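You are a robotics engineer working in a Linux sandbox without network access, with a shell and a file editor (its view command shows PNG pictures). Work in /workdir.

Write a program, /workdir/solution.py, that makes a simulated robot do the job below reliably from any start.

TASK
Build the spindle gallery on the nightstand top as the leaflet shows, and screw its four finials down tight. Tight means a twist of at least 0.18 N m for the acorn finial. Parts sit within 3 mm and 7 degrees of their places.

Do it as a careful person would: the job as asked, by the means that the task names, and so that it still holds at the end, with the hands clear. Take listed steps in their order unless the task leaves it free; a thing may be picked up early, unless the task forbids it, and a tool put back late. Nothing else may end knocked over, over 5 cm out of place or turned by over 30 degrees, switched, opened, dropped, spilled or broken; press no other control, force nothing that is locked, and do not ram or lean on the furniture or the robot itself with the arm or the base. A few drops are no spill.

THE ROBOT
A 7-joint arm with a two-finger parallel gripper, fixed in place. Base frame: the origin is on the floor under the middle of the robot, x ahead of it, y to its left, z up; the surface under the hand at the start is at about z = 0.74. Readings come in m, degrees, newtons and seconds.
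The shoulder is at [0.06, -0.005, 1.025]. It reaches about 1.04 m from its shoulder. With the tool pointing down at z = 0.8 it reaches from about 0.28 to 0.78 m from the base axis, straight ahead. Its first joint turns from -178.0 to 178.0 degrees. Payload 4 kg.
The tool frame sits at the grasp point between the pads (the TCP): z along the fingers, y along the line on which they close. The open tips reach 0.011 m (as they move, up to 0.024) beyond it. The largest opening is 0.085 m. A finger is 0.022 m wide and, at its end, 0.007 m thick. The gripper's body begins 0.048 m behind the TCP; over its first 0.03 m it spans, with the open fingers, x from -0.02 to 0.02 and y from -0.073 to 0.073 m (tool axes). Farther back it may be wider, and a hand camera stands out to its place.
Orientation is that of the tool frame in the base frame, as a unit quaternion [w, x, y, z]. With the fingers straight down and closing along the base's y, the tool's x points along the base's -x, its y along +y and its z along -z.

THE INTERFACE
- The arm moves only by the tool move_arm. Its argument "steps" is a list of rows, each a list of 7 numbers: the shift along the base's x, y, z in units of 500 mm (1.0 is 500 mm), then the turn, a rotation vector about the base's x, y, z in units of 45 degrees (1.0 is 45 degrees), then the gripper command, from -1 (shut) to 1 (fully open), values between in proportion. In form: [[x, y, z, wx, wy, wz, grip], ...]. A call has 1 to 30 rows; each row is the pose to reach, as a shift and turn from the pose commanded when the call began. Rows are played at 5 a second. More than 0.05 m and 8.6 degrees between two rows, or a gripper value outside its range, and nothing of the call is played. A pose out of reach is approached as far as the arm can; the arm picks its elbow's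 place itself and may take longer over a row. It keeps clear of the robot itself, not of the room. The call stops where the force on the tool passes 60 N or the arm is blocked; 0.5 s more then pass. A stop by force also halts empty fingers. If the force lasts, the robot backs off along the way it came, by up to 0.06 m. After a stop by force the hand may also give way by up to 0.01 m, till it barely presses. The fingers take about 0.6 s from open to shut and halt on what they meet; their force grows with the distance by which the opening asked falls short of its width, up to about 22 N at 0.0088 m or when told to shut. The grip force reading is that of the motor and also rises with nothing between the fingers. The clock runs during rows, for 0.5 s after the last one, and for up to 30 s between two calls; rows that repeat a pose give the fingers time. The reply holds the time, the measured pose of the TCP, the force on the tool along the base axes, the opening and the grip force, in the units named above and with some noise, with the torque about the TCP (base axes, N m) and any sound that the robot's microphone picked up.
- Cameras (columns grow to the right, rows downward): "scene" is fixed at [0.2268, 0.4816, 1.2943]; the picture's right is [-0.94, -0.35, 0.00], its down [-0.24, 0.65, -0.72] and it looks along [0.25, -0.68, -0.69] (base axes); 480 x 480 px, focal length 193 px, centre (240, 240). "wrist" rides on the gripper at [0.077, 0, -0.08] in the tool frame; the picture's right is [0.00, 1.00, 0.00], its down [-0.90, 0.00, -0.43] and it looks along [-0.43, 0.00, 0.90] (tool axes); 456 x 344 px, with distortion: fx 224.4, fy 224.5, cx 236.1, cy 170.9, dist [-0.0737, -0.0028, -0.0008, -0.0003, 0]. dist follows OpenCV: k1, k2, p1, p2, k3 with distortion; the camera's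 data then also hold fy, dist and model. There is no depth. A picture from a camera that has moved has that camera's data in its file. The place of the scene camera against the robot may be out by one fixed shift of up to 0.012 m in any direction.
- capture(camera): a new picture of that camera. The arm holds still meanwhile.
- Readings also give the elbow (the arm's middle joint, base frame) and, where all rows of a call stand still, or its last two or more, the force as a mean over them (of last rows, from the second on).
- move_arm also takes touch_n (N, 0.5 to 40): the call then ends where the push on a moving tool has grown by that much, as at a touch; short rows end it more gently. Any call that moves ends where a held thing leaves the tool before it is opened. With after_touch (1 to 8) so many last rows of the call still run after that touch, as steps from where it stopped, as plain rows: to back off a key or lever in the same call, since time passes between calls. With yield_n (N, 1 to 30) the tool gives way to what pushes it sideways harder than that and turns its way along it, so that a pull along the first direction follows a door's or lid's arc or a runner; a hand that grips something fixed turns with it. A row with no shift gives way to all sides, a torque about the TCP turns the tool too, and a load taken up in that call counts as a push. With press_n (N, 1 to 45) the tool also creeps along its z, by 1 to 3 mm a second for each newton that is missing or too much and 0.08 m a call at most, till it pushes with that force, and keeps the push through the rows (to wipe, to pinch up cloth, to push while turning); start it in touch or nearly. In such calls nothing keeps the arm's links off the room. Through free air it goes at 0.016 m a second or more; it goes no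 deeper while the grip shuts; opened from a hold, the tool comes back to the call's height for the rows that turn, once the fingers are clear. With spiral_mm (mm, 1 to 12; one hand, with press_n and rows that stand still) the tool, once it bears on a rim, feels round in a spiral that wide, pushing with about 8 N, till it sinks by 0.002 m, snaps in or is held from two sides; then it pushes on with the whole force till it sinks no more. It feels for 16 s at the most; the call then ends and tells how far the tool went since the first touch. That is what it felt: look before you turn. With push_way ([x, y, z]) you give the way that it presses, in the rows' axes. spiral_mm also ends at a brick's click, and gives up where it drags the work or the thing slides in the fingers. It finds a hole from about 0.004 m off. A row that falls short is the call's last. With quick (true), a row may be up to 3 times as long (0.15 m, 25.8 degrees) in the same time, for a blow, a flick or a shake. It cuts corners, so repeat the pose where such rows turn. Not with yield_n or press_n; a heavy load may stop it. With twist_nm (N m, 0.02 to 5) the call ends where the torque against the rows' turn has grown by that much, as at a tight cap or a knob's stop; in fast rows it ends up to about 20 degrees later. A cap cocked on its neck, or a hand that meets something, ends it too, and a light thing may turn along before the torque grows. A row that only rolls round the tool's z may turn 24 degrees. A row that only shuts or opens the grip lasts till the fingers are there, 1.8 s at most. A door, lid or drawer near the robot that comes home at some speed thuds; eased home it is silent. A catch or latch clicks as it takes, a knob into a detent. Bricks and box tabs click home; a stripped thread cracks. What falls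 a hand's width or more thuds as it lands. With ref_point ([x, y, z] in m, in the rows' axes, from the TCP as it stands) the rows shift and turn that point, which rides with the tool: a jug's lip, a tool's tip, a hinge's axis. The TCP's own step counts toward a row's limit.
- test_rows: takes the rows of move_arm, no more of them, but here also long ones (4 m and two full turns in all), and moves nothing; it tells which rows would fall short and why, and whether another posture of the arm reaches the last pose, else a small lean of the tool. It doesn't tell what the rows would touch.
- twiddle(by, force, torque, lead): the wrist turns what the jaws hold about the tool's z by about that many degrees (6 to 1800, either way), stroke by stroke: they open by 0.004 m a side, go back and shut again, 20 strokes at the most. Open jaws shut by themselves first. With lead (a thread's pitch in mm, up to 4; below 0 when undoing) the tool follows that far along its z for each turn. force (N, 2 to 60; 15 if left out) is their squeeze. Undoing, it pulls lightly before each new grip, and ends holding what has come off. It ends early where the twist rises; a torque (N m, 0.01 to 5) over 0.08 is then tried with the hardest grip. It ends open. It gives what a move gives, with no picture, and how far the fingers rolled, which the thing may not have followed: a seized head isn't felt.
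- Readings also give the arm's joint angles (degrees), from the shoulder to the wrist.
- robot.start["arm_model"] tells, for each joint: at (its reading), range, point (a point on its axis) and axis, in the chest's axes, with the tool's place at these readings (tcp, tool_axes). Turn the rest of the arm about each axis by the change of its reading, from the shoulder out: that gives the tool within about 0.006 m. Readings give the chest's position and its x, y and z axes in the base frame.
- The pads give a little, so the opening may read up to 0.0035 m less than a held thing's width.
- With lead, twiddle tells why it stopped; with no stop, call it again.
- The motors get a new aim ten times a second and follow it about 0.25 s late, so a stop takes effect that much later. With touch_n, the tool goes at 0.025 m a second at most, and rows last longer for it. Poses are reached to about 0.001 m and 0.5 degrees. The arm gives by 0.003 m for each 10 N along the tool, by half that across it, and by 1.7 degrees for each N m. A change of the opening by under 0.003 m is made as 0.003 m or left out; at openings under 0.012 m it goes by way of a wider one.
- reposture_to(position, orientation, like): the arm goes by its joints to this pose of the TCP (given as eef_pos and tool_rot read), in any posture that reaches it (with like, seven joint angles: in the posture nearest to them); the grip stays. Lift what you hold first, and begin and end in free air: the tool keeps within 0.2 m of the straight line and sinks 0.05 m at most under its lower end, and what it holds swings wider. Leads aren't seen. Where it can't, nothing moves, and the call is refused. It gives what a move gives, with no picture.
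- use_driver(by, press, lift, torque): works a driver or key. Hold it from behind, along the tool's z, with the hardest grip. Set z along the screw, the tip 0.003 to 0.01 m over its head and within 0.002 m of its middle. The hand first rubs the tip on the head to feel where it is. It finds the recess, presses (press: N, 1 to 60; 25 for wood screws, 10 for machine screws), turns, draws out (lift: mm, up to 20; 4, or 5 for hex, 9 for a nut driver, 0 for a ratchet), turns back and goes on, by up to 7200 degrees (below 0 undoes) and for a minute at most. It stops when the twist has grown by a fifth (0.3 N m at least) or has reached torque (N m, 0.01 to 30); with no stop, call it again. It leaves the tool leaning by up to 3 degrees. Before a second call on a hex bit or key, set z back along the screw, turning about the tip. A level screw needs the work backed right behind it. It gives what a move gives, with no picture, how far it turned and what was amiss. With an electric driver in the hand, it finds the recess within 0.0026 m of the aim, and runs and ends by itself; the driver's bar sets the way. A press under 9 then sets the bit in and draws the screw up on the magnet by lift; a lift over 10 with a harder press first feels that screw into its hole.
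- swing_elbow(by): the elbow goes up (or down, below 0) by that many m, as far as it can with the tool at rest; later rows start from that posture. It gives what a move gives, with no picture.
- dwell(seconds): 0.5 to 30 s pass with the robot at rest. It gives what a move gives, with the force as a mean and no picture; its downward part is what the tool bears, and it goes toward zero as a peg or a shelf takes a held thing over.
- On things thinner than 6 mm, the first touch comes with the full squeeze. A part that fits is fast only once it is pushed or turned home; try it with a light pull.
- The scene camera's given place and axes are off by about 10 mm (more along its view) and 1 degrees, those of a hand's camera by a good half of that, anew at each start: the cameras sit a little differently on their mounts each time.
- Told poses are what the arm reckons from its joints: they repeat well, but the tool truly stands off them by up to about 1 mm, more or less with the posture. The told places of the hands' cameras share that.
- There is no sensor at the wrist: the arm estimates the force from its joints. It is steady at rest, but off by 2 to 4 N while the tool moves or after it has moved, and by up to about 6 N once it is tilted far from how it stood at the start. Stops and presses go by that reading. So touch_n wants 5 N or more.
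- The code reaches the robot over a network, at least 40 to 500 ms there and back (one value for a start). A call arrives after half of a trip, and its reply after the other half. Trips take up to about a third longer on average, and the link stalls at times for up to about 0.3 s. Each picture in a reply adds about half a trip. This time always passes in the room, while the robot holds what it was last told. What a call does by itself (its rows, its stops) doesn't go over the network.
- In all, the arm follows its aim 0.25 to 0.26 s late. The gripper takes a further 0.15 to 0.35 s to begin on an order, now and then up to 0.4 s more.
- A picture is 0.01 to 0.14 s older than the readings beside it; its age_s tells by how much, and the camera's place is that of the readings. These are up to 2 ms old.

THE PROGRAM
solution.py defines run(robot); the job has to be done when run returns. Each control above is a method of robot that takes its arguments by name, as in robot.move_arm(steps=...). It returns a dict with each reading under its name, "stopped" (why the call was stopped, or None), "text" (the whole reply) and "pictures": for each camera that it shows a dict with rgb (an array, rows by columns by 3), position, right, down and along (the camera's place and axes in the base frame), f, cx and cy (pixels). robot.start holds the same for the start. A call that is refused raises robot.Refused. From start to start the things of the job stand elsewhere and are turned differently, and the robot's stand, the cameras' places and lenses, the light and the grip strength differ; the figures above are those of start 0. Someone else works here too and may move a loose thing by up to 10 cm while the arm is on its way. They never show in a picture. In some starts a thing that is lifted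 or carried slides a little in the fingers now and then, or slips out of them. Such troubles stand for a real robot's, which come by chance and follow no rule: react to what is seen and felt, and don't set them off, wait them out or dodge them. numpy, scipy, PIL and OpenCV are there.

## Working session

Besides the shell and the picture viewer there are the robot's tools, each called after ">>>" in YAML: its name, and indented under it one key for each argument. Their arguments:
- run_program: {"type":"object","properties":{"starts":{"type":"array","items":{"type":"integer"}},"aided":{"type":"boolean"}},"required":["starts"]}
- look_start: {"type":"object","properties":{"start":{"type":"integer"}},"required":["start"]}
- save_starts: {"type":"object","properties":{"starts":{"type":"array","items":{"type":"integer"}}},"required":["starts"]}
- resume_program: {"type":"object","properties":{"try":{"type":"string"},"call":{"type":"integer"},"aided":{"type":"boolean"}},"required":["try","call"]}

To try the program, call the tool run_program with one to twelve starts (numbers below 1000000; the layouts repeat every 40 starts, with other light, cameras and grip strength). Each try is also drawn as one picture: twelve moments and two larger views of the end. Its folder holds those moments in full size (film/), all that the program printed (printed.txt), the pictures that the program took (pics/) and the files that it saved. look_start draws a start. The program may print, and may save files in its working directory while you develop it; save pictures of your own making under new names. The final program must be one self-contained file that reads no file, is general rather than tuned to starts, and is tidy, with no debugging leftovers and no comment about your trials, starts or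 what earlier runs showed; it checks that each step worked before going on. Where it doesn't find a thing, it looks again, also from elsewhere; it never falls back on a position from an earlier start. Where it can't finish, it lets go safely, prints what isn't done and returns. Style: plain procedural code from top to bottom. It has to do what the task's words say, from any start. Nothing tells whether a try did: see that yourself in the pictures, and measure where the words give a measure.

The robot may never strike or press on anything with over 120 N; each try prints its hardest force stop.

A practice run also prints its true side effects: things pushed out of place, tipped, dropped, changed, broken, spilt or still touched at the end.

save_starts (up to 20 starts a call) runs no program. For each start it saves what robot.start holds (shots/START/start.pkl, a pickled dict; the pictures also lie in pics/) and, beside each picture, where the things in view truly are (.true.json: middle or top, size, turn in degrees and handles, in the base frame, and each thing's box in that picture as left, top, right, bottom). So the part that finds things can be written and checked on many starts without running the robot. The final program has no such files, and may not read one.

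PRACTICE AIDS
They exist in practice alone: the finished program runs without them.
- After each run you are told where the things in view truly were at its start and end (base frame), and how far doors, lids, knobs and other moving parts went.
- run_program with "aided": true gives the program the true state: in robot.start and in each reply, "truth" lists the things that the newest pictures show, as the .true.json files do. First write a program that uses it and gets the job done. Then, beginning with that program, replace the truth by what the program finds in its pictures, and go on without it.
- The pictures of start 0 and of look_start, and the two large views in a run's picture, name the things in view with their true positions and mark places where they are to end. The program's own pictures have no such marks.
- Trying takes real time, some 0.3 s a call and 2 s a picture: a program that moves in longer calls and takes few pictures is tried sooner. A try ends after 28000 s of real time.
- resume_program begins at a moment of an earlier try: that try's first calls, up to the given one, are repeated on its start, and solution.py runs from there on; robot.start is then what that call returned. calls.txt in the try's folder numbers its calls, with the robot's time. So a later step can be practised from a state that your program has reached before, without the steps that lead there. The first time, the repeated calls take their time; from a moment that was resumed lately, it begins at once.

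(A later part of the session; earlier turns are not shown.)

```bash
cd /workdir && cat src/30_vision*
```

```text
# ---------------------------------------------------------------- pictures

def look():
    """Takes a wrist picture, and ties the tool's readings to the camera's."""
    pic = picture(S.robot.capture(camera="wrist")["pictures"]["wrist"], S.reply["opening"])
    S.offsets.append(pic.tool_pos - S.reply["eef_pos"])
    bias = np.median(S.offsets[-7:], axis=0)
    S.bias, S.aim, S.pos, S.rot = bias, S.aim + bias - S.bias, pic.tool_pos, pic.tool_rot
    return pic


def picture(raw, opening):
    u, _, vt = np.linalg.svd(np.c_[raw["right"], raw["down"], raw["along"]])
    pic = SimpleNamespace(raw=raw, rgb=raw["rgb"].astype(np.float32), axes=u @ vt, opening=opening, blind=None)
    pic.tool_rot = pic.axes @ CAMERA_AXES.T
    pic.tool_pos = raw["position"] - pic.tool_rot @ CAMERA_PLACE
    logs = np.log(cv2.GaussianBlur(pic.rgb, (0, 0), 0.8) + 6.0)
    pic.light, pic.tint = logs[..., 1], logs[..., ::2] - logs[..., 1:2]
    return pic


def camera(pic):
    """The camera's true place and axes, with the error of its mount taken out."""
    return pic.raw["position"] + pic.axes @ S.mount[:3], pic.axes @ Rotation.from_rotvec(S.mount[3:]).as_matrix()


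def project(pic, points):
    place, axes = camera(pic)
    d = (np.asarray(points) - place) @ axes
    depth = np.maximum(d[..., 2], 1e-3)
    x, y = np.clip(d[..., 0] / depth, -1.5, 1.5), np.clip(d[..., 1] / depth, -1.5, 1.5)
    k1, k2, p1, p2, k3 = pic.raw["dist"]
    r = np.minimum(x * x + y * y, 2.6)
    gain = 1 + r * (k1 + r * (k2 + r * k3))
    x, y = x * gain + 2 * p1 * x * y + p2 * (r + 2 * x * x), y * gain + p1 * (r + 2 * y * y) + 2 * p2 * x * y
    return np.stack([pic.raw["cx"] + pic.raw["f"] * x, pic.raw["cy"] + pic.raw["fy"] * y], axis=-1)


def unproject(pic, pixels, z):
    """Where the rays through these pixels meet the level z."""
    lens = np.array([[pic.raw["f"], 0, pic.raw["cx"]], [0, pic.raw["fy"], pic.raw["cy"]], [0, 0, 1.0]])
    xy = cv2.undistortPoints(np.array(pixels, float).reshape(-1, 1, 2), lens, np.array(pic.raw["dist"], float))[:, 0]
    place, axes = camera(pic)
    rays = np.c_[xy, np.ones(len(xy))] @ axes.T
    return place + rays * ((z - place[2]) / np.minimum(rays[:, 2:], -1e-3))


def sample(image, pixels, outside=0.0):
    pixels = pixels.astype(np.float32)
    return cv2.remap(image, pixels[..., 0], pixels[..., 1], cv2.INTER_LINEAR,
                     borderMode=cv2.BORDER_CONSTANT, borderValue=(outside,) * 3)


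def outline(pic, points, spacing=3.0):
    """Points along the silhouette of a convex body, and their level outward normals."""
    place, _ = camera(pic)
    shadow = (points[:, :2] - place[:2]) / np.maximum(place[2] - points[:, 2:], 0.005)
    order = cv2.convexHull(shadow.astype(np.float32), returnPoints=False).ravel()
    corners, ahead = points[order], points[np.roll(order, -1)]
    sides = shadow[np.roll(order, -1)] - shadow[order]
    lengths = np.linalg.norm(sides, axis=1) + 1e-9
    ends = np.cumsum(lengths)
    marks = np.linspace(0, ends[-1], int(np.clip(ends[-1] * pic.raw["f"] / spacing, 16, 400)), endpoint=False)
    side = np.searchsorted(ends, marks, side="right")
    share = (1 - (ends[side] - marks) / lengths[side])[:, None]
    normals = np.c_[sides[:, 1], -sides[:, 0], np.zeros(len(sides))] / lengths[:, None]
    return corners[side] * (1 - share) + ahead[side] * share, normals[side]


def covered(pic, bodies):
    """The pixels that these convex bodies fill."""
    mask = np.zeros(pic.rgb.shape[:2], np.uint8)
    for points in bodies:
        cv2.fillPoly(mask, [np.round(project(pic, outline(pic, points)[0])).astype(np.int32)], 1)
    return mask.astype(np.float32)


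def blind(pic):
    """The pixels that the gripper hides."""
    if pic.blind is None:
        mask = np.zeros(pic.rgb.shape[:2], np.uint8)
        for low, high in hand_boxes(pic.opening):
            corners = np.array([(x, y, z) for x in (low[0], high[0]) for y in (low[1], high[1]) for z in (max(low[2], -0.09), high[2])])
            pixels = project(pic, pic.tool_pos + corners @ pic.tool_rot.T)
            cv2.fillConvexPoly(mask, cv2.convexHull(np.round(pixels).astype(np.int32)), 1)
        pic.blind = cv2.dilate(mask, np.ones((7, 7), np.uint8)).astype(np.float32)
    return pic.blind


def known(but=None):
    """All things whose places are known."""
    built = [carried(part, S.top.pos, S.top.rot) for part in S.built]
    return [part for part in [S.top, S.rack, S.leaflet, *S.loose, *built] if part and part is not but]


def hidden(pic, but=None):
    """The pixels filled by the gripper, by what it holds and by all things but one."""
    things = [part for part in known(but) if part.kind != "leaflet"]
    things += [carried(S.held, pic.tool_pos, pic.tool_rot)] if S.held and but is not S.held else []
    return np.maximum(blind(pic), covered(pic, [cloud(part) for part in things]))


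def tints(pic, pixels):
    """How much redder and how much bluer than the bench the picture is at these pixels."""
    tint = sample(pic.tint, pixels) - S.bench_tint
    return tint[..., 0], tint[..., 1]


def crossings(pic, points, normals, span):
    """Pixels across an outline at each of its points, half a pixel apart; and a pixel's size there."""
    pixel = 0.0005 / np.linalg.norm(project(pic, points + 0.0005 * normals) - project(pic, points), axis=1).clip(1e-3)
    steps = np.arange(-2 * span - 7, 2 * span + 8)
    return project(pic, points[:, None] + normals[:, None] * (pixel[:, None] * steps / 2)[..., None]), pixel


def window(values, first, last):
    """For each place along the crossings, the mean of the samples from first to last beside it."""
    return np.mean([values[:, 7 + i:values.shape[1] - 7 + i] for i in range(first, last + 1)], axis=0)


def wood_edges(pic, pixels, clear):
    """The sample at which wood gives way to the bench on each crossing, and whether it does."""
    red, blue = tints(pic, pixels)
    inner, outer = window(red, -6, -1), window(red, 1, 6)
    plain = (window(red, 4, 7) < 0.4 * inner + 0.01) & (window(red, 4, 7) < 0.1) & (window(blue, 4, 7) < 0.1)
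    score = np.where(plain & clear & (inner - outer > 0.08), inner - outer, 0.0) * (1 - 0.3 * np.abs(np.linspace(-1, 1, inner.shape[1])))
    best = score.argmax(axis=1)
    colours = sample(pic.rgb, pixels)[np.arange(len(best))[:, None], best[:, None] + np.arange(15)]
    wood, bench = colours[:, :3].mean(axis=1), colours[:, -3:].mean(axis=1)
    contrast = wood - bench
    share = ((colours[:, 2:-2] - bench[:, None]) * contrast[:, None]).sum(axis=2) / ((contrast ** 2).sum(axis=1)[:, None] + 1.0)
    return best + share.clip(-0.1, 1.1).sum(axis=1) - 5.5, score.max(axis=1) > 0


def face_edges(pic, pixels, clear):
    """The sample at which a bright wooden face first falls off on each crossing, and whether it does."""
    light = sample(pic.rgb, pixels)[..., 0]
    inner = window(light, -7, -4)
    fall = (window(light, -3, -1) - window(light, 1, 3)) / (inner + 6.0)
    peak = (fall >= np.roll(fall, 1, axis=1)) & (fall >= np.roll(fall, -1, axis=1)) & (fall > 0.09)
    valid = peak & clear & (window(tints(pic, pixels)[0], -7, -4) > 0.12) & (inner > 0.75 * np.median(inner[:, 0]))
    valid[:, [0, -1]] = False
    best = valid.argmax(axis=1).clip(1, None)
    before, middle, after = fall[np.arange(len(best))[:, None], best[:, None] + np.arange(-1, 2)].T
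    return best + ((after - before) / (2 * (2 * middle - before - after) + 1e-6)).clip(-1, 1), valid.any(axis=1)


def fit(part, pics, span=8):
    """Shifts and turns a thing until its outline lies on the edges in the pictures: for a board, that of its face.

    Returns the share of the visible outline that matches, and how uncertain the place is.
    """
    board = part.kind in ("top", "rack")
    masks = [hidden(pic, part) for pic in pics]
    for reach in (span, max(span // 2, 2), 2, 2):
        rows, values, weights, visible = [], [], [], 0
        for pic, mask in zip(pics, masks):
            points, normals = outline(pic, cloud(part)[1::2] if board else cloud(part))
            pixels, pixel = crossings(pic, points, normals, reach)
            clear = window(sample(mask, pixels, 1.0), -7, 7) == 0
            place, found = wood_edges(pic, pixels, clear)
            if board:
                side_shows = ((camera(pic)[0] - points) * normals).sum(axis=1) > 0.004
                rim, seen = face_edges(pic, pixels, clear)
                place, found = np.where(side_shows, rim, place), np.where(side_shows, 0.4 * seen, found)
            arm = np.cross(points - part.pos, normals)[:, 2] * (part.kind in BOXES)
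            rows.append(np.c_[normals[:, :2], arm])
            values.append((place / 2 - reach) * pixel)
            weights.append(found / pixel)
            visible += clear[:, 2 * reach].sum()
        rows, values, weights = np.vstack(rows), np.concatenate(values), np.concatenate(weights)
        if np.count_nonzero(weights) < 8:
            return 0.0, 1.0
        change = np.zeros(3)
        for slack in np.geomspace(reach, max(reach / 4, 0.5), 6):
            miss = (values - rows @ change) * weights
            trust = weights ** 2 / (1 + (miss / slack) ** 2) ** 2
            normal = rows.T @ (rows * trust[:, None]) + np.diag([1e4, 1e4, 1e2])
            change = np.linalg.solve(normal, rows.T @ (values * trust))
        move(part, change, math.degrees(change[2]))
    quality = np.count_nonzero((weights > 0) & (np.abs(miss) < 1.2)) / max(visible, 1)
    return min(quality, 1.0), math.sqrt(np.trace(np.linalg.inv(normal)[:2, :2]))


def dot(pic, point, radius, search=0.004, axes=np.eye(3)):
    """The middle of the dark hole near this point, in the plane through it, or None."""
    cell = radius / 8
    half = int((search + 2 * radius) / cell)
    x, y = np.meshgrid(np.arange(-half, half + 1) * cell, np.arange(-half, half + 1) * cell)
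    places = point + x[..., None] * axes[:, 0] + y[..., None] * axes[:, 1]
    pixels = project(pic, places)
    light = np.log(sample(pic.rgb, pixels, 1.0)[..., 0] + 6.0)
    inside = np.hypot(*np.mgrid[-16:17, -16:17])
    disc, ring = (inside <= 7).astype(np.float32), ((inside >= 10) & (inside <= 12.5)).astype(np.float32)
    response = cv2.filter2D(light, -1, ring / ring.sum() - disc / disc.sum())
    response[np.hypot(x, y) > search] = 0
    row, col = np.unravel_index(response.argmax(), response.shape)
    if response[row, col] < 0.2:
        return None
    centre = places[row, col]
    spokes = np.array([unit(a) for a in range(0, 360, 15)]) @ axes.T
    steps = np.linspace(0.3, 1.6, 27) * radius
    for _ in range(3):
        pixels = project(pic, centre + spokes[:, None] * steps[:, None])
        if not (pixels > 1).all() or not (pixels < np.array(pic.rgb.shape[1::-1]) - 2).all():
            return None
        red = sample(pic.rgb, pixels)[..., 0]
        face, dark = red[:, -4:].mean(axis=1, keepdims=True), red[:, :8].mean(axis=1, keepdims=True)
        good = (face > 1.25 * dark + 2)[:, 0] & (face > 0.7 * np.median(face))[:, 0]
        if good.sum() < 17:
            return None
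        rim = steps[0] + ((face - red) / np.maximum(face - dark, 1)).clip(0, 1).sum(axis=1) * (steps[1] - steps[0])
        design = np.c_[spokes @ axes[:, :2], np.ones(len(spokes))]
        trust = good * 1.0
        for _ in range(3):
            shift = np.linalg.lstsq(design * trust[:, None], rim * trust, rcond=None)[0]
            trust = good / (1 + ((rim - design @ shift) / (0.08 * radius)) ** 2)
        centre = centre + axes[:, :2] @ shift[:2]
    return centre if abs(shift[2] / radius - 1) < 0.3 and trust.mean() > 0.5 else None


def dark_spots(pic, z):
    """All small dark spots on a bright ground, as places at the level z."""
    red = cv2.GaussianBlur(pic.rgb[..., 0], (0, 0), 0.7)
    ground = cv2.morphologyEx(red, cv2.MORPH_CLOSE, cv2.getStructuringElement(cv2.MORPH_ELLIPSE, (17, 17)))
    count, _, stats, centres = cv2.connectedComponentsWithStats(((red < 0.82 * ground) & (ground > 60)).astype(np.uint8))
    keep = [i for i in range(1, count) if 3 <= stats[i, 4] <= 220 and max(stats[i, 2:4]) < 2 * min(stats[i, 2:4]) + 2]
    return unproject(pic, centres[keep], z) if keep else np.zeros((0, 3))


def spot_top(pic):
    """The nightstand top, from the pattern of its empty holes, or None."""
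    spots = dark_spots(pic, S.bench + TOP_FACE)
    gaps = flat(spots[:, None] - spots)
    best, most = None, 7.0
    for i, j in zip(*np.nonzero(np.abs(gaps - 0.18) < 0.016)):
        scale = gaps[i, j] / 0.18
        top = thing("top", (spots[i] + spots[j]) / 2, heading(spots[j] - spots[i]))
        top.pos = at(top, (0.0, -0.072 * scale))
        misses = flat(at(top, np.array(HOLES) * scale)[:, None] - spots).min(axis=1)
        score = (1 - (misses / 0.012).clip(0, 1) ** 2).sum()
        if score > most:
            best, most = top, score
    return best


def sight_holes(pic, top):
    """Pairs of hole number and pixel for the top's holes in a picture, given its rough place."""
    expected = at(top, HOLES, TOP_FACE)
    spots = dark_spots(pic, expected[0, 2])
    shifts = (spots[:, None] - expected).reshape(-1, 3)
    shifts = shifts[flat(shifts) < 0.03]
    if not len(shifts):
        return []
    votes = (flat(shifts[:, None] - shifts) < 0.007).sum(axis=1)
    shift = np.median(shifts[flat(shifts - shifts[votes.argmax()]) < 0.007], axis=0)
    found = [(i, dot(pic, place + shift, 0.004, 0.008)) for i, place in enumerate(expected)]
    return [(i, project(pic, place)) for i, place in found if place is not None] if votes.max() >= 4 else []


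def adjust_mount(sightings, top):
    """Solves for the camera mount's error, the top's place and the bench's height. Returns the error in pixels.

    The arm's own error shifts a picture as a whole, more so in a leaning posture, so such a shift counts for little.
    """
    def misses(x):
        S.mount, top.pos, top.rot = x[:6], x[6:9], spun(math.degrees(x[9]))
        holes = at(top, HOLES, TOP_FACE)
        errors = [x[:3] * 30, x[3:6] * 20, [(x[8] - 0.74) * 1000]]
        for pic, seen in sightings:
            miss = project(pic, holes[[i for i, _ in seen]]) - [pixel for _, pixel in seen]
            errors.append((miss - (0.7 if pic.tool_rot[2, 2] < -0.99 else 0.9) * miss.mean(axis=0)).ravel())
        return np.concatenate(errors)

    start = np.r_[S.mount, top.pos, math.radians(yaw_of(top))]
    errors = misses(least_squares(misses, start, loss="soft_l1", f_scale=0.4, x_scale=0.01).x)
    S.bench = top.pos[2]
    return np.median(np.abs(errors))


def learn_bench_tint(pics, top):
    ring = [(x, y) for x in np.linspace(-0.18, 0.18, 25) for y in np.linspace(-0.12, 0.12, 17) if abs(x) > 0.17 or abs(y) > 0.11]
    found = []
    for pic in pics:
        pixels = project(pic, at(top, ring))[None]
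        found.append(sample(pic.tint, pixels)[sample(blind(pic), pixels, 1.0) == 0])
    found = np.concatenate(found)
    S.bench_tint = np.median(found[found[:, 0] < np.percentile(found[:, 0], 70)], axis=0)
```

```bash
cd /workdir && cat src/35_map* src/36_stray*
```

```text
# ---------------------------------------------------------------- the map of the bench

CELL = 0.0025


def grid():
    """Cells of the bench round the top: rows follow y and columns follow x."""
    steps = np.arange(-300, 301) * CELL
    x, y = np.meshgrid(S.map_middle[0] + steps, S.map_middle[1] + steps)
    return np.dstack([x, y, np.full_like(x, S.bench)])


def cells_of(points):
    return (np.asarray(points)[..., :2] - S.map_middle[:2]) / CELL + 300


def footprint(part, margin=0.0):
    mask = np.zeros((601, 601), np.uint8)
    cv2.fillConvexPoly(mask, cv2.convexHull(np.round(cells_of(cloud(part)) * 16).astype(np.int32)), 1, shift=4)
    return (cv2.distanceTransform(1 - mask, cv2.DIST_L2, 3) - cv2.distanceTransform(mask, cv2.DIST_L2, 3)) * CELL < margin


def carve(pics, height):
    """For each cell at a height: whether all views show wood there, whether they show the bench, or paper."""
    places = grid() + height * UP
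    views, wood, bench, paper = np.zeros((4, 601, 601))
    for pic in pics:
        pixels = project(pic, places)
        seen = sample(blind(pic), pixels, 1.0) == 0
        red, blue = tints(pic, pixels)
        views += seen
        wood += seen & (red - 0.7 * np.maximum(blue, 0) > 0.13)
        bench += seen & (np.abs(red) < 0.08) & (blue < 0.06)
        paper += seen & (blue > 0.11) & (red > 0.04)
    enough = views >= 2
    return enough & (wood > 0.85 * views), enough & (bench > 0.7 * views), enough & (paper > 0.85 * views)


def matches(values, bands, allowed, yaws, apart=0.02):
    """The scores, places and yaws at which a pattern fits a map, best first. A band is a weight, a half length and y limits."""
    half = int(max(band[1] for band in bands) / CELL * 1.5) + 2
    y, x = np.mgrid[-half:half + 1, -half:half + 1] * CELL
    best, best_yaw = np.full((601, 601), -1.0, np.float32), np.zeros((601, 601))
    for yaw in yaws:
        along, across = x * unit(yaw)[0] + y * unit(yaw)[1], y * unit(yaw)[0] - x * unit(yaw)[1]
        kernel, taken = np.zeros(x.shape, np.float32), np.zeros(x.shape, bool)
        for weight, length, low, high in bands:
            band = (np.abs(along) <= length) & (across >= low) & (across <= high) & ~taken
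            kernel, taken = kernel + np.float32(weight / band.sum()) * band, taken | band
        score = cv2.filter2D(values.astype(np.float32), -1, kernel)
        better = allowed & (score > best)
        best[better], best_yaw[better] = score[better], yaw
    while True:
        row, col = np.unravel_index(best.argmax(), best.shape)
        yield best[row, col], S.map_middle[:2] + (np.array([col, row]) - 300) * CELL, best_yaw[row, col]
        cv2.circle(best, (int(col), int(row)), int(apart / CELL), -1.0, -1)


def oblong(length, width, margin=0.01):
    """The pattern of a filled oblong with nothing round it."""
    return [(1.0, length / 2, -width / 2, width / 2), (-0.6, length / 2 + margin, -width / 2 - margin, width / 2 + margin)]


def find_box(kind, wood, allowed, yaws):
    score, xy, yaw = next(matches(wood, oblong(*BOXES[kind][:2]), allowed, yaws))
    return thing(kind, xy, yaw) if score > 0.55 else None


def find_leaflet(paper, bench):
    length, depth, _ = BOXES["leaflet"]
    bands = [(0.5, length / 2, 0.0, 0.025), (-0.5, length / 2 + 0.02, -0.015, 0.015)]
    allowed = (flat(grid() - S.top.pos) < 0.55) & S.surface
    score, xy, yaw = next(matches(paper * 1.0 - bench, bands, allowed, azimuth(S.top.pos) - 90 + np.arange(-70, 71, 2)))
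    log("leaflet", score)
    return thing("leaflet", xy + depth / 2 * unit(yaw + 90)[:2], yaw) if score > 0.5 else None


def bench_surface(bench):
    """The cells of the bench: the hull of the plain patches that reach up to the top."""
    plain = cv2.morphologyEx(bench.astype(np.uint8), cv2.MORPH_OPEN, np.ones((5, 5), np.uint8))
    _, labels = cv2.connectedComponents(plain | footprint(S.top, 0.02))
    joined = np.argwhere((labels == labels[tuple(cells_of(S.top.pos).astype(int)[::-1])]) & (plain > 0))
    return cv2.fillConvexPoly(np.zeros_like(plain), cv2.convexHull(joined[:, ::-1].astype(np.int32)), 1) > 0


def racked(hole):
    part = thing("spindle", at(S.rack, hole), 0.0, TOP_FACE - TENON)
    part.hole = hole
    return part


def map_bench(pics):
    """Finds the top, the rack, the leaflet and the bench's extent in the pictures of a survey."""
    wood, (_, bench, paper) = carve(pics, 0.008)[0], carve(pics, 0.0)
    if fit(S.top, pics, 4)[0] < 0.6:
        S.top = find_box("top", wood, flat(grid() - S.top.pos) < 0.16, yaw_of(S.top) + np.arange(-60, 61, 2)) or S.top
        if fit(S.top, pics, 4)[0] < 0.5:
            raise Trouble("the nightstand top is not to be seen")
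    S.surface = bench_surface(bench)
    S.leaflet = find_leaflet(paper, bench) or S.leaflet
    if S.rack is None:
        for part in known():
            wood &= S.surface & ~footprint(part, 0.004)
        S.rack = find_box("rack", wood, S.surface, range(0, 90, 3))
        if S.rack:
            fit(S.rack, pics, 4)
            S.loose += [racked(hole) for hole in RACK_HOLES]


# ---------------------------------------------------------------- the loose parts

def over(board, points):
    return (np.abs((points - board.pos) @ board.rot)[..., :2] < np.array(BOXES[board.kind][:2]) / 2).all(axis=-1)


def ground(points):
    """How high over the bench a thing comes to rest at these places."""
    return TOP_FACE * (over(S.top, points) | over(S.rack, points))


def likeness(pic, kind):
    """How much each pixel looks like a part of this kind rather than the bench or a board; NaN where a known thing shows.

    A spindle is yellower than the boards, and the other parts are darker; the blue channel cancels shadows.
    """
    def pin(foot, size, height):
        return foot + np.array([size * unit(a) + z * UP for z in (0, height) for a in range(0, 360, 30)])

    red, blue = np.moveaxis(pic.tint - S.bench_tint.astype(np.float32), 2, 0)
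    image = np.clip((red - 0.7 * np.maximum(blue, 0) - 0.04) / 0.14, 0, 1)
    bodies = [pin(hole, 0.004, 0.0) for hole in [*at(S.top, HOLES, TOP_FACE), *at(S.rack, RACK_HOLES, TOP_FACE)]]
    bodies += [pin(foot, 0.003, ROD_TIP - TOP_FACE) for foot in at(S.top, RODS, TOP_FACE)]
    bodies += [cloud(part) for part in known() if part.kind in COUNTS]
    bodies += [cloud(carried(S.held, pic.tool_pos, pic.tool_rot))] if S.held else []
    unknown = np.maximum(blind(pic), cv2.dilate(covered(pic, bodies), np.ones((3, 3)))) > 0
    for board, balance in ((S.top, 0.55), (S.rack, 0.9)):
        shade = -(red + balance * blue) / 0.06 if kind == "spindle" else (2.5 * blue - pic.light) / 0.5
        face = cv2.erode(covered(pic, [cloud(board)[1::2]]), np.ones((5, 5))) > 0
        unknown |= ~face & (cv2.dilate(covered(pic, [cloud(board)]), np.ones((5, 5))) > 0)
        if face.any():
            blur = WIDTHS[kind] * pic.raw["f"] / max(np.linalg.norm(camera(pic)[0] - board.pos), 0.12)
            bare = (face & ~unknown) + np.float32(1e-6)
            around = cv2.GaussianBlur(shade * bare, (0, 0), blur) / cv2.GaussianBlur(bare, (0, 0), blur)
            image[face] = np.clip(shade - around + 0.25, -0.5, 1.0)[face]
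    return np.where(unknown, np.float32(np.nan), image)


def match(part, views, span):
    """Shifts and turns a part to where likeness within its outline most exceeds that around it. Returns by how much."""
    turns = range(-2, 3) if part.kind in BOXES or lies(part) else (0,)
    arm = flat(cloud(part) - middle(part)).max()
    ends = max(arm / WIDTHS[part.kind] - 0.7, 0.0)
    steps = np.array([(x, y, turn) for x in range(-2, 3) for y in range(-2, 3) for turn in turns])
    for size in (span / 2, span / 4, span / 10):
        shifts, angles = size * steps * [1, 1, 0], size * steps[:, 2] / (arm + 0.005)
        sums, counts = np.zeros((2, len(steps), 2))
        for pic, image in views:
            rim, normals = outline(pic, cloud(part))
            points = np.vstack([rim + offset * normals for offset in (-0.004, -0.0015, 0.0015, 0.004)])
            pixels = project(pic, points + shifts[:, None] + angles[:, None, None] * np.cross(UP, points - middle(part)))
            values = sample(image, pixels, np.nan).reshape(len(steps), 2, -1)
            weights = np.tile(1 + ends * (normals @ unit(yaw_of(part))) ** 2, 2)
            sums += np.nan_to_num(values - 0.3) @ weights
            counts += np.isfinite(values) @ weights + 0.1 * weights.sum() * (sample(blind(pic), pixels[:1], 1.0) == 0).mean()
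        means = sums / (counts + 10)
        best = (means[:, 0] - means[:, 1]).argmax()
        move(part, shifts[best], math.degrees(angles[best]))
    return means[best, 0] - means[best, 1]


def best_posture(kind, xy, yaw, views):
    """The score and the posture, standing or lying, that best suit the pictures at a place."""
    height = ground(np.r_[xy[:2], 0.0])
    turns = {"spindle": (0,), "post": (0, 60, 120), "finial": range(0, 360, 45)}.get(kind, ())
    views = sorted(views, key=lambda view: flat(project(view[0], np.r_[xy[:2], S.bench]) - (228, 120)))[:8]
    parts = [thing(kind, xy, yaw, height)] + [lying(kind, xy, yaw + turn, height) for turn in turns]
    return max(((match(part, views, 0.008) - 0.03 * lies(part), part) for part in parts), key=lambda pair: pair[0])


def suspects(kind, pics):
    """Where a missing part may be, on the bench or on a board, each with a score that counts earlier misses there against it."""
    views = [(pic, likeness(pic, kind)) for pic in pics]
    length, width = BOXES[kind][0] if kind in BOXES else PROFILES[kind][-1][0], WIDTHS[kind]
    allowed = S.surface & (radius(grid()) < 0.95) & ~footprint(S.leaflet)
    for size, height in [(length, width / 2)] + [(width, 0.03)] * (kind in ("post", "spindle")):
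        places = grid() + (ground(grid()) + height)[..., None] * UP
        values = np.array([sample(image, project(pic, places), np.nan) for pic, image in views])
        mean = np.nansum(values, axis=0) / (np.isfinite(values).sum(axis=0) + 1)
        peaks = matches(mean, oblong(size, 0.8 * width), allowed, np.arange(0, 180, 0.6 / size), 0.025)
        for fill, xy, yaw in islice(peaks, 5 + 3 * missing(kind)):
            if fill > 0.1:
                score, part = best_posture(kind, xy, yaw, views)
                yield score - 0.1 * sum(flat(middle(part) - miss) < 0.02 for miss in S.misses), part


def missing(kind):
    return COUNTS[kind] - sum(part.kind == kind for part in [*S.loose, *S.built, S.held] if part)


def orderly(part, pics):
    """Whether a part stands upright on the bench with a clear outline. If so, its place is corrected."""
    pos, rot = part.pos, part.rot
    if not lies(part) and part.kind != "spindle" and pos[2] < S.bench + 0.005 and fit(part, pics, 4)[0] > 0.5:
        return True
    part.pos, part.rot = pos, rot
    return False


def take_stock(pics, least):
    """Keeps the loose parts that are still in their places, and looks for the others."""
    S.loose = [part for part in S.loose if part.hole or not part.stray and orderly(part, pics)]
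    for kinds in (["long rail"], ["short rail"], ["post", "finial"], ["spindle"]):
        found = [pair for kind in kinds if missing(kind) for pair in suspects(kind, pics)]
        for score, part in sorted(found, key=lambda pair: -pair[0]):
            core = footprint(part, -0.005)
            if score > least and missing(part.kind) and not any((core & footprint(other)).any() for other in S.loose):
                S.loose.append(part)
                part.stray = score < 0.5 or not orderly(part, pics)
                log("found", part.kind, middle(part) * 1000, score, "lying" * bool(lies(part)), "stray" * bool(part.stray))
```

```bash
cd /workdir && cat src/38_plan*
```

```text
# ---------------------------------------------------------------- choosing grips

def standing_grips(kind, steepest):
    """The ways to hold an upright part, best first: the part in the tool frame, and the roll with which the hand takes it."""
    origin, rail = thing(kind, (0.0, 0.0), 0.0, -S.bench), kind in BOXES
    alongs = {"long rail": (0.05, 0.065, 0.08, 0.1), "short rail": (0.0, 0.015, 0.03, 0.045)}.get(kind, (0.0,))
    pitches = [pitch for pitch in (0, 8, -8, 15, -15, 25, -25, 35, 45, 55) if abs(pitch) <= steepest]
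    for pitch, roll, along, yaw in product(pitches, (0, 6, -6, 12, -12) if rail else (0,), alongs, (0, 180) if rail else (0,)):
        rot = orientation(yaw, pitch)
        p = along * unit(yaw) + GRIP_HEIGHTS[kind] * UP - 0.01 * rot[:, 2]
        tips = p[2] + 0.024 * rot[2, 2] - 0.011 * abs(rot[2, 0]) - 0.026 * abs(math.sin(math.radians(roll)))
        yield relative(origin, p + max(0.0025 - tips, 0.0) * UP, rot), roll


def lying_grips(kind):
    """The ways to hold a lying part: by its sides, where a leaning hand can also stand it up, or else by its ends."""
    origin = lying(kind, np.zeros(2), 0.0, -S.bench)
    alongs = (0.0,) if kind == "finial" else (0.0, 0.01, -0.01, 0.02, -0.02)
    choices = [(yaw, pitch, along * unit(0)) for pitch, along, yaw in product((0, -40, 55, -30, 20, -20), alongs, (0, 180))]
    choices += [(yaw, pitch, side * unit(90)) for pitch, side, yaw in product((0, 20), (0, 0.007, -0.007), (90, -90)) if kind != "finial"]
    for yaw, pitch, tip in choices:
        rot = orientation(yaw, pitch)
        reach = finger_reach(girth(relative(origin, tip, rot)))
        yield relative(origin, tip + (0.001 + 0.011 * abs(rot[2, 0])) * UP - reach * rot[:, 2], rot), 0


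def tool_for(held, goal, spin=0.0, roll=0.0):
    """The tool's pose that brings what it holds onto a goal, spun about the plumb line."""
    rot = spun(spin) @ goal.rot @ held.rot.T
    p = middle(goal) - rot @ middle(held)
    rolled = Rotation.from_rotvec(roll * goal.rot[:, 0], degrees=True).as_matrix() @ rot
    return p + 0.01 * (rot[:, 2] - rolled[:, 2]), rolled


def best_way(held, goal, rise, points, roll=0.0, facing=None):
    """How the hand best comes down to a goal from so high above, with its camera toward facing if it can; or None."""
    spins = (0, 180) if goal.kind in BOXES or lies(goal) else range(0, 360, 10)
    spins = (0,) if goal.kind == "short rail" or goal.kind == "finial" and lies(goal) else spins
    floor = cloud(goal)[:, 2].min() if goal.stray else S.bench
    points = points[(flat(points - goal.pos) < 0.3) & (points[:, 2] > floor + 0.001)]
    ways = []
    for spin in spins:
        p, rot = tool_for(held, goal, spin, roll)
        tips = p[2] + finger_reach(girth(held)) * rot[2, 2] - 0.011 * abs(rot[2, 0])
        if tips > floor and reachable(p, rot) and reachable(p + rise * UP, rot) and lowest(p, rot) > floor + 0.01:
            turn = polar(p, rot)[3] if facing is None else wrap(heading(rot[:, 0]) - facing)
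            near = points[flat(points - p) < 0.14 + 0.3 * flat(rot[:, 2])]
            for slack in (0.007, 0.0045, 0.0025):
                width = girth(held) + 2 * slack
                free = min(room(p + up * UP, rot, width, near) for up in ((0.0, 0.02) if rot[2, 2] > -0.99 else (0.0,)))
                worth = min(free, slack + 0.001) - 0.003 * (turn / 180) ** 2
                ways.append(SimpleNamespace(worth=worth, free=free, spin=spin, roll=roll, width=width))
                if free > slack:
                    break
    return max(ways, key=lambda way: way.worth, default=None)


def obstacles(but=None):
    return np.vstack([skin(part) for part in known(but)])


def choose_grip(part, goal, steepest=70):
    """A grip that suits both where a part is and its goal, with the way to take it; or None."""
    points = obstacles(part)
    best, most = None, 0.0005
    for held, roll in lying_grips(part.kind) if lies(part) else standing_grips(part.kind, steepest):
        take = tool_for(held, goal)[1][2, 2] < -0.3 and best_way(held, part, 0.04, points, roll)
        put = take and take.free > most and best_way(held, goal, ENTRIES[part.kind] + 0.012, points)
        if put and min(take.free, put.free) > most:
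            best, most = (held, take), min(take.free, put.free) + 0.001
            if most > 0.0045:
                break
    return best


def free_places(part, posture, turns=(0,), spacing=8):
    """Clear places for a part, on the bench and within easy reach, the nearest first."""
    clear = S.surface.copy()
    for other in known(part):
        clear &= ~footprint(other, 0.03 if other.kind == "leaflet" else 0.0)
    space = cv2.distanceTransform(np.pad(clear[1:-1, 1:-1], 1).astype(np.uint8), cv2.DIST_L2, 3) * CELL
    cells = grid()[::spacing, ::spacing][space[::spacing, ::spacing] > 0.055]
    cells = cells[(radius(cells) > 0.33) & (radius(cells) < 0.64)]
    for xy, turn in product(cells[np.argsort(flat(cells - part.pos))], turns):
        place = posture(part.kind, xy, yaw_of(part) + turn)
        cols, rows = np.clip(cells_of(skin(place)).astype(int), 0, 600).T
        if space[rows, cols].min() > 0.04:
            yield place


def stands(part, goal):
    """Places where a part can stand upright, and from which it can be taken to its goal."""
    if part.kind == "spindle":
        places = [racked(hole) for hole in RACK_HOLES if all(other.hole != hole for other in S.loose)]
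    else:
        places = free_places(part, thing, (0, 30, -30, 60, -60, 90) if part.kind in BOXES else (0,), 20 if lies(part) else 8)
    return (place for place in islice(places, 30) if choose_grip(place, goal, STEEPEST[part.kind]))
```

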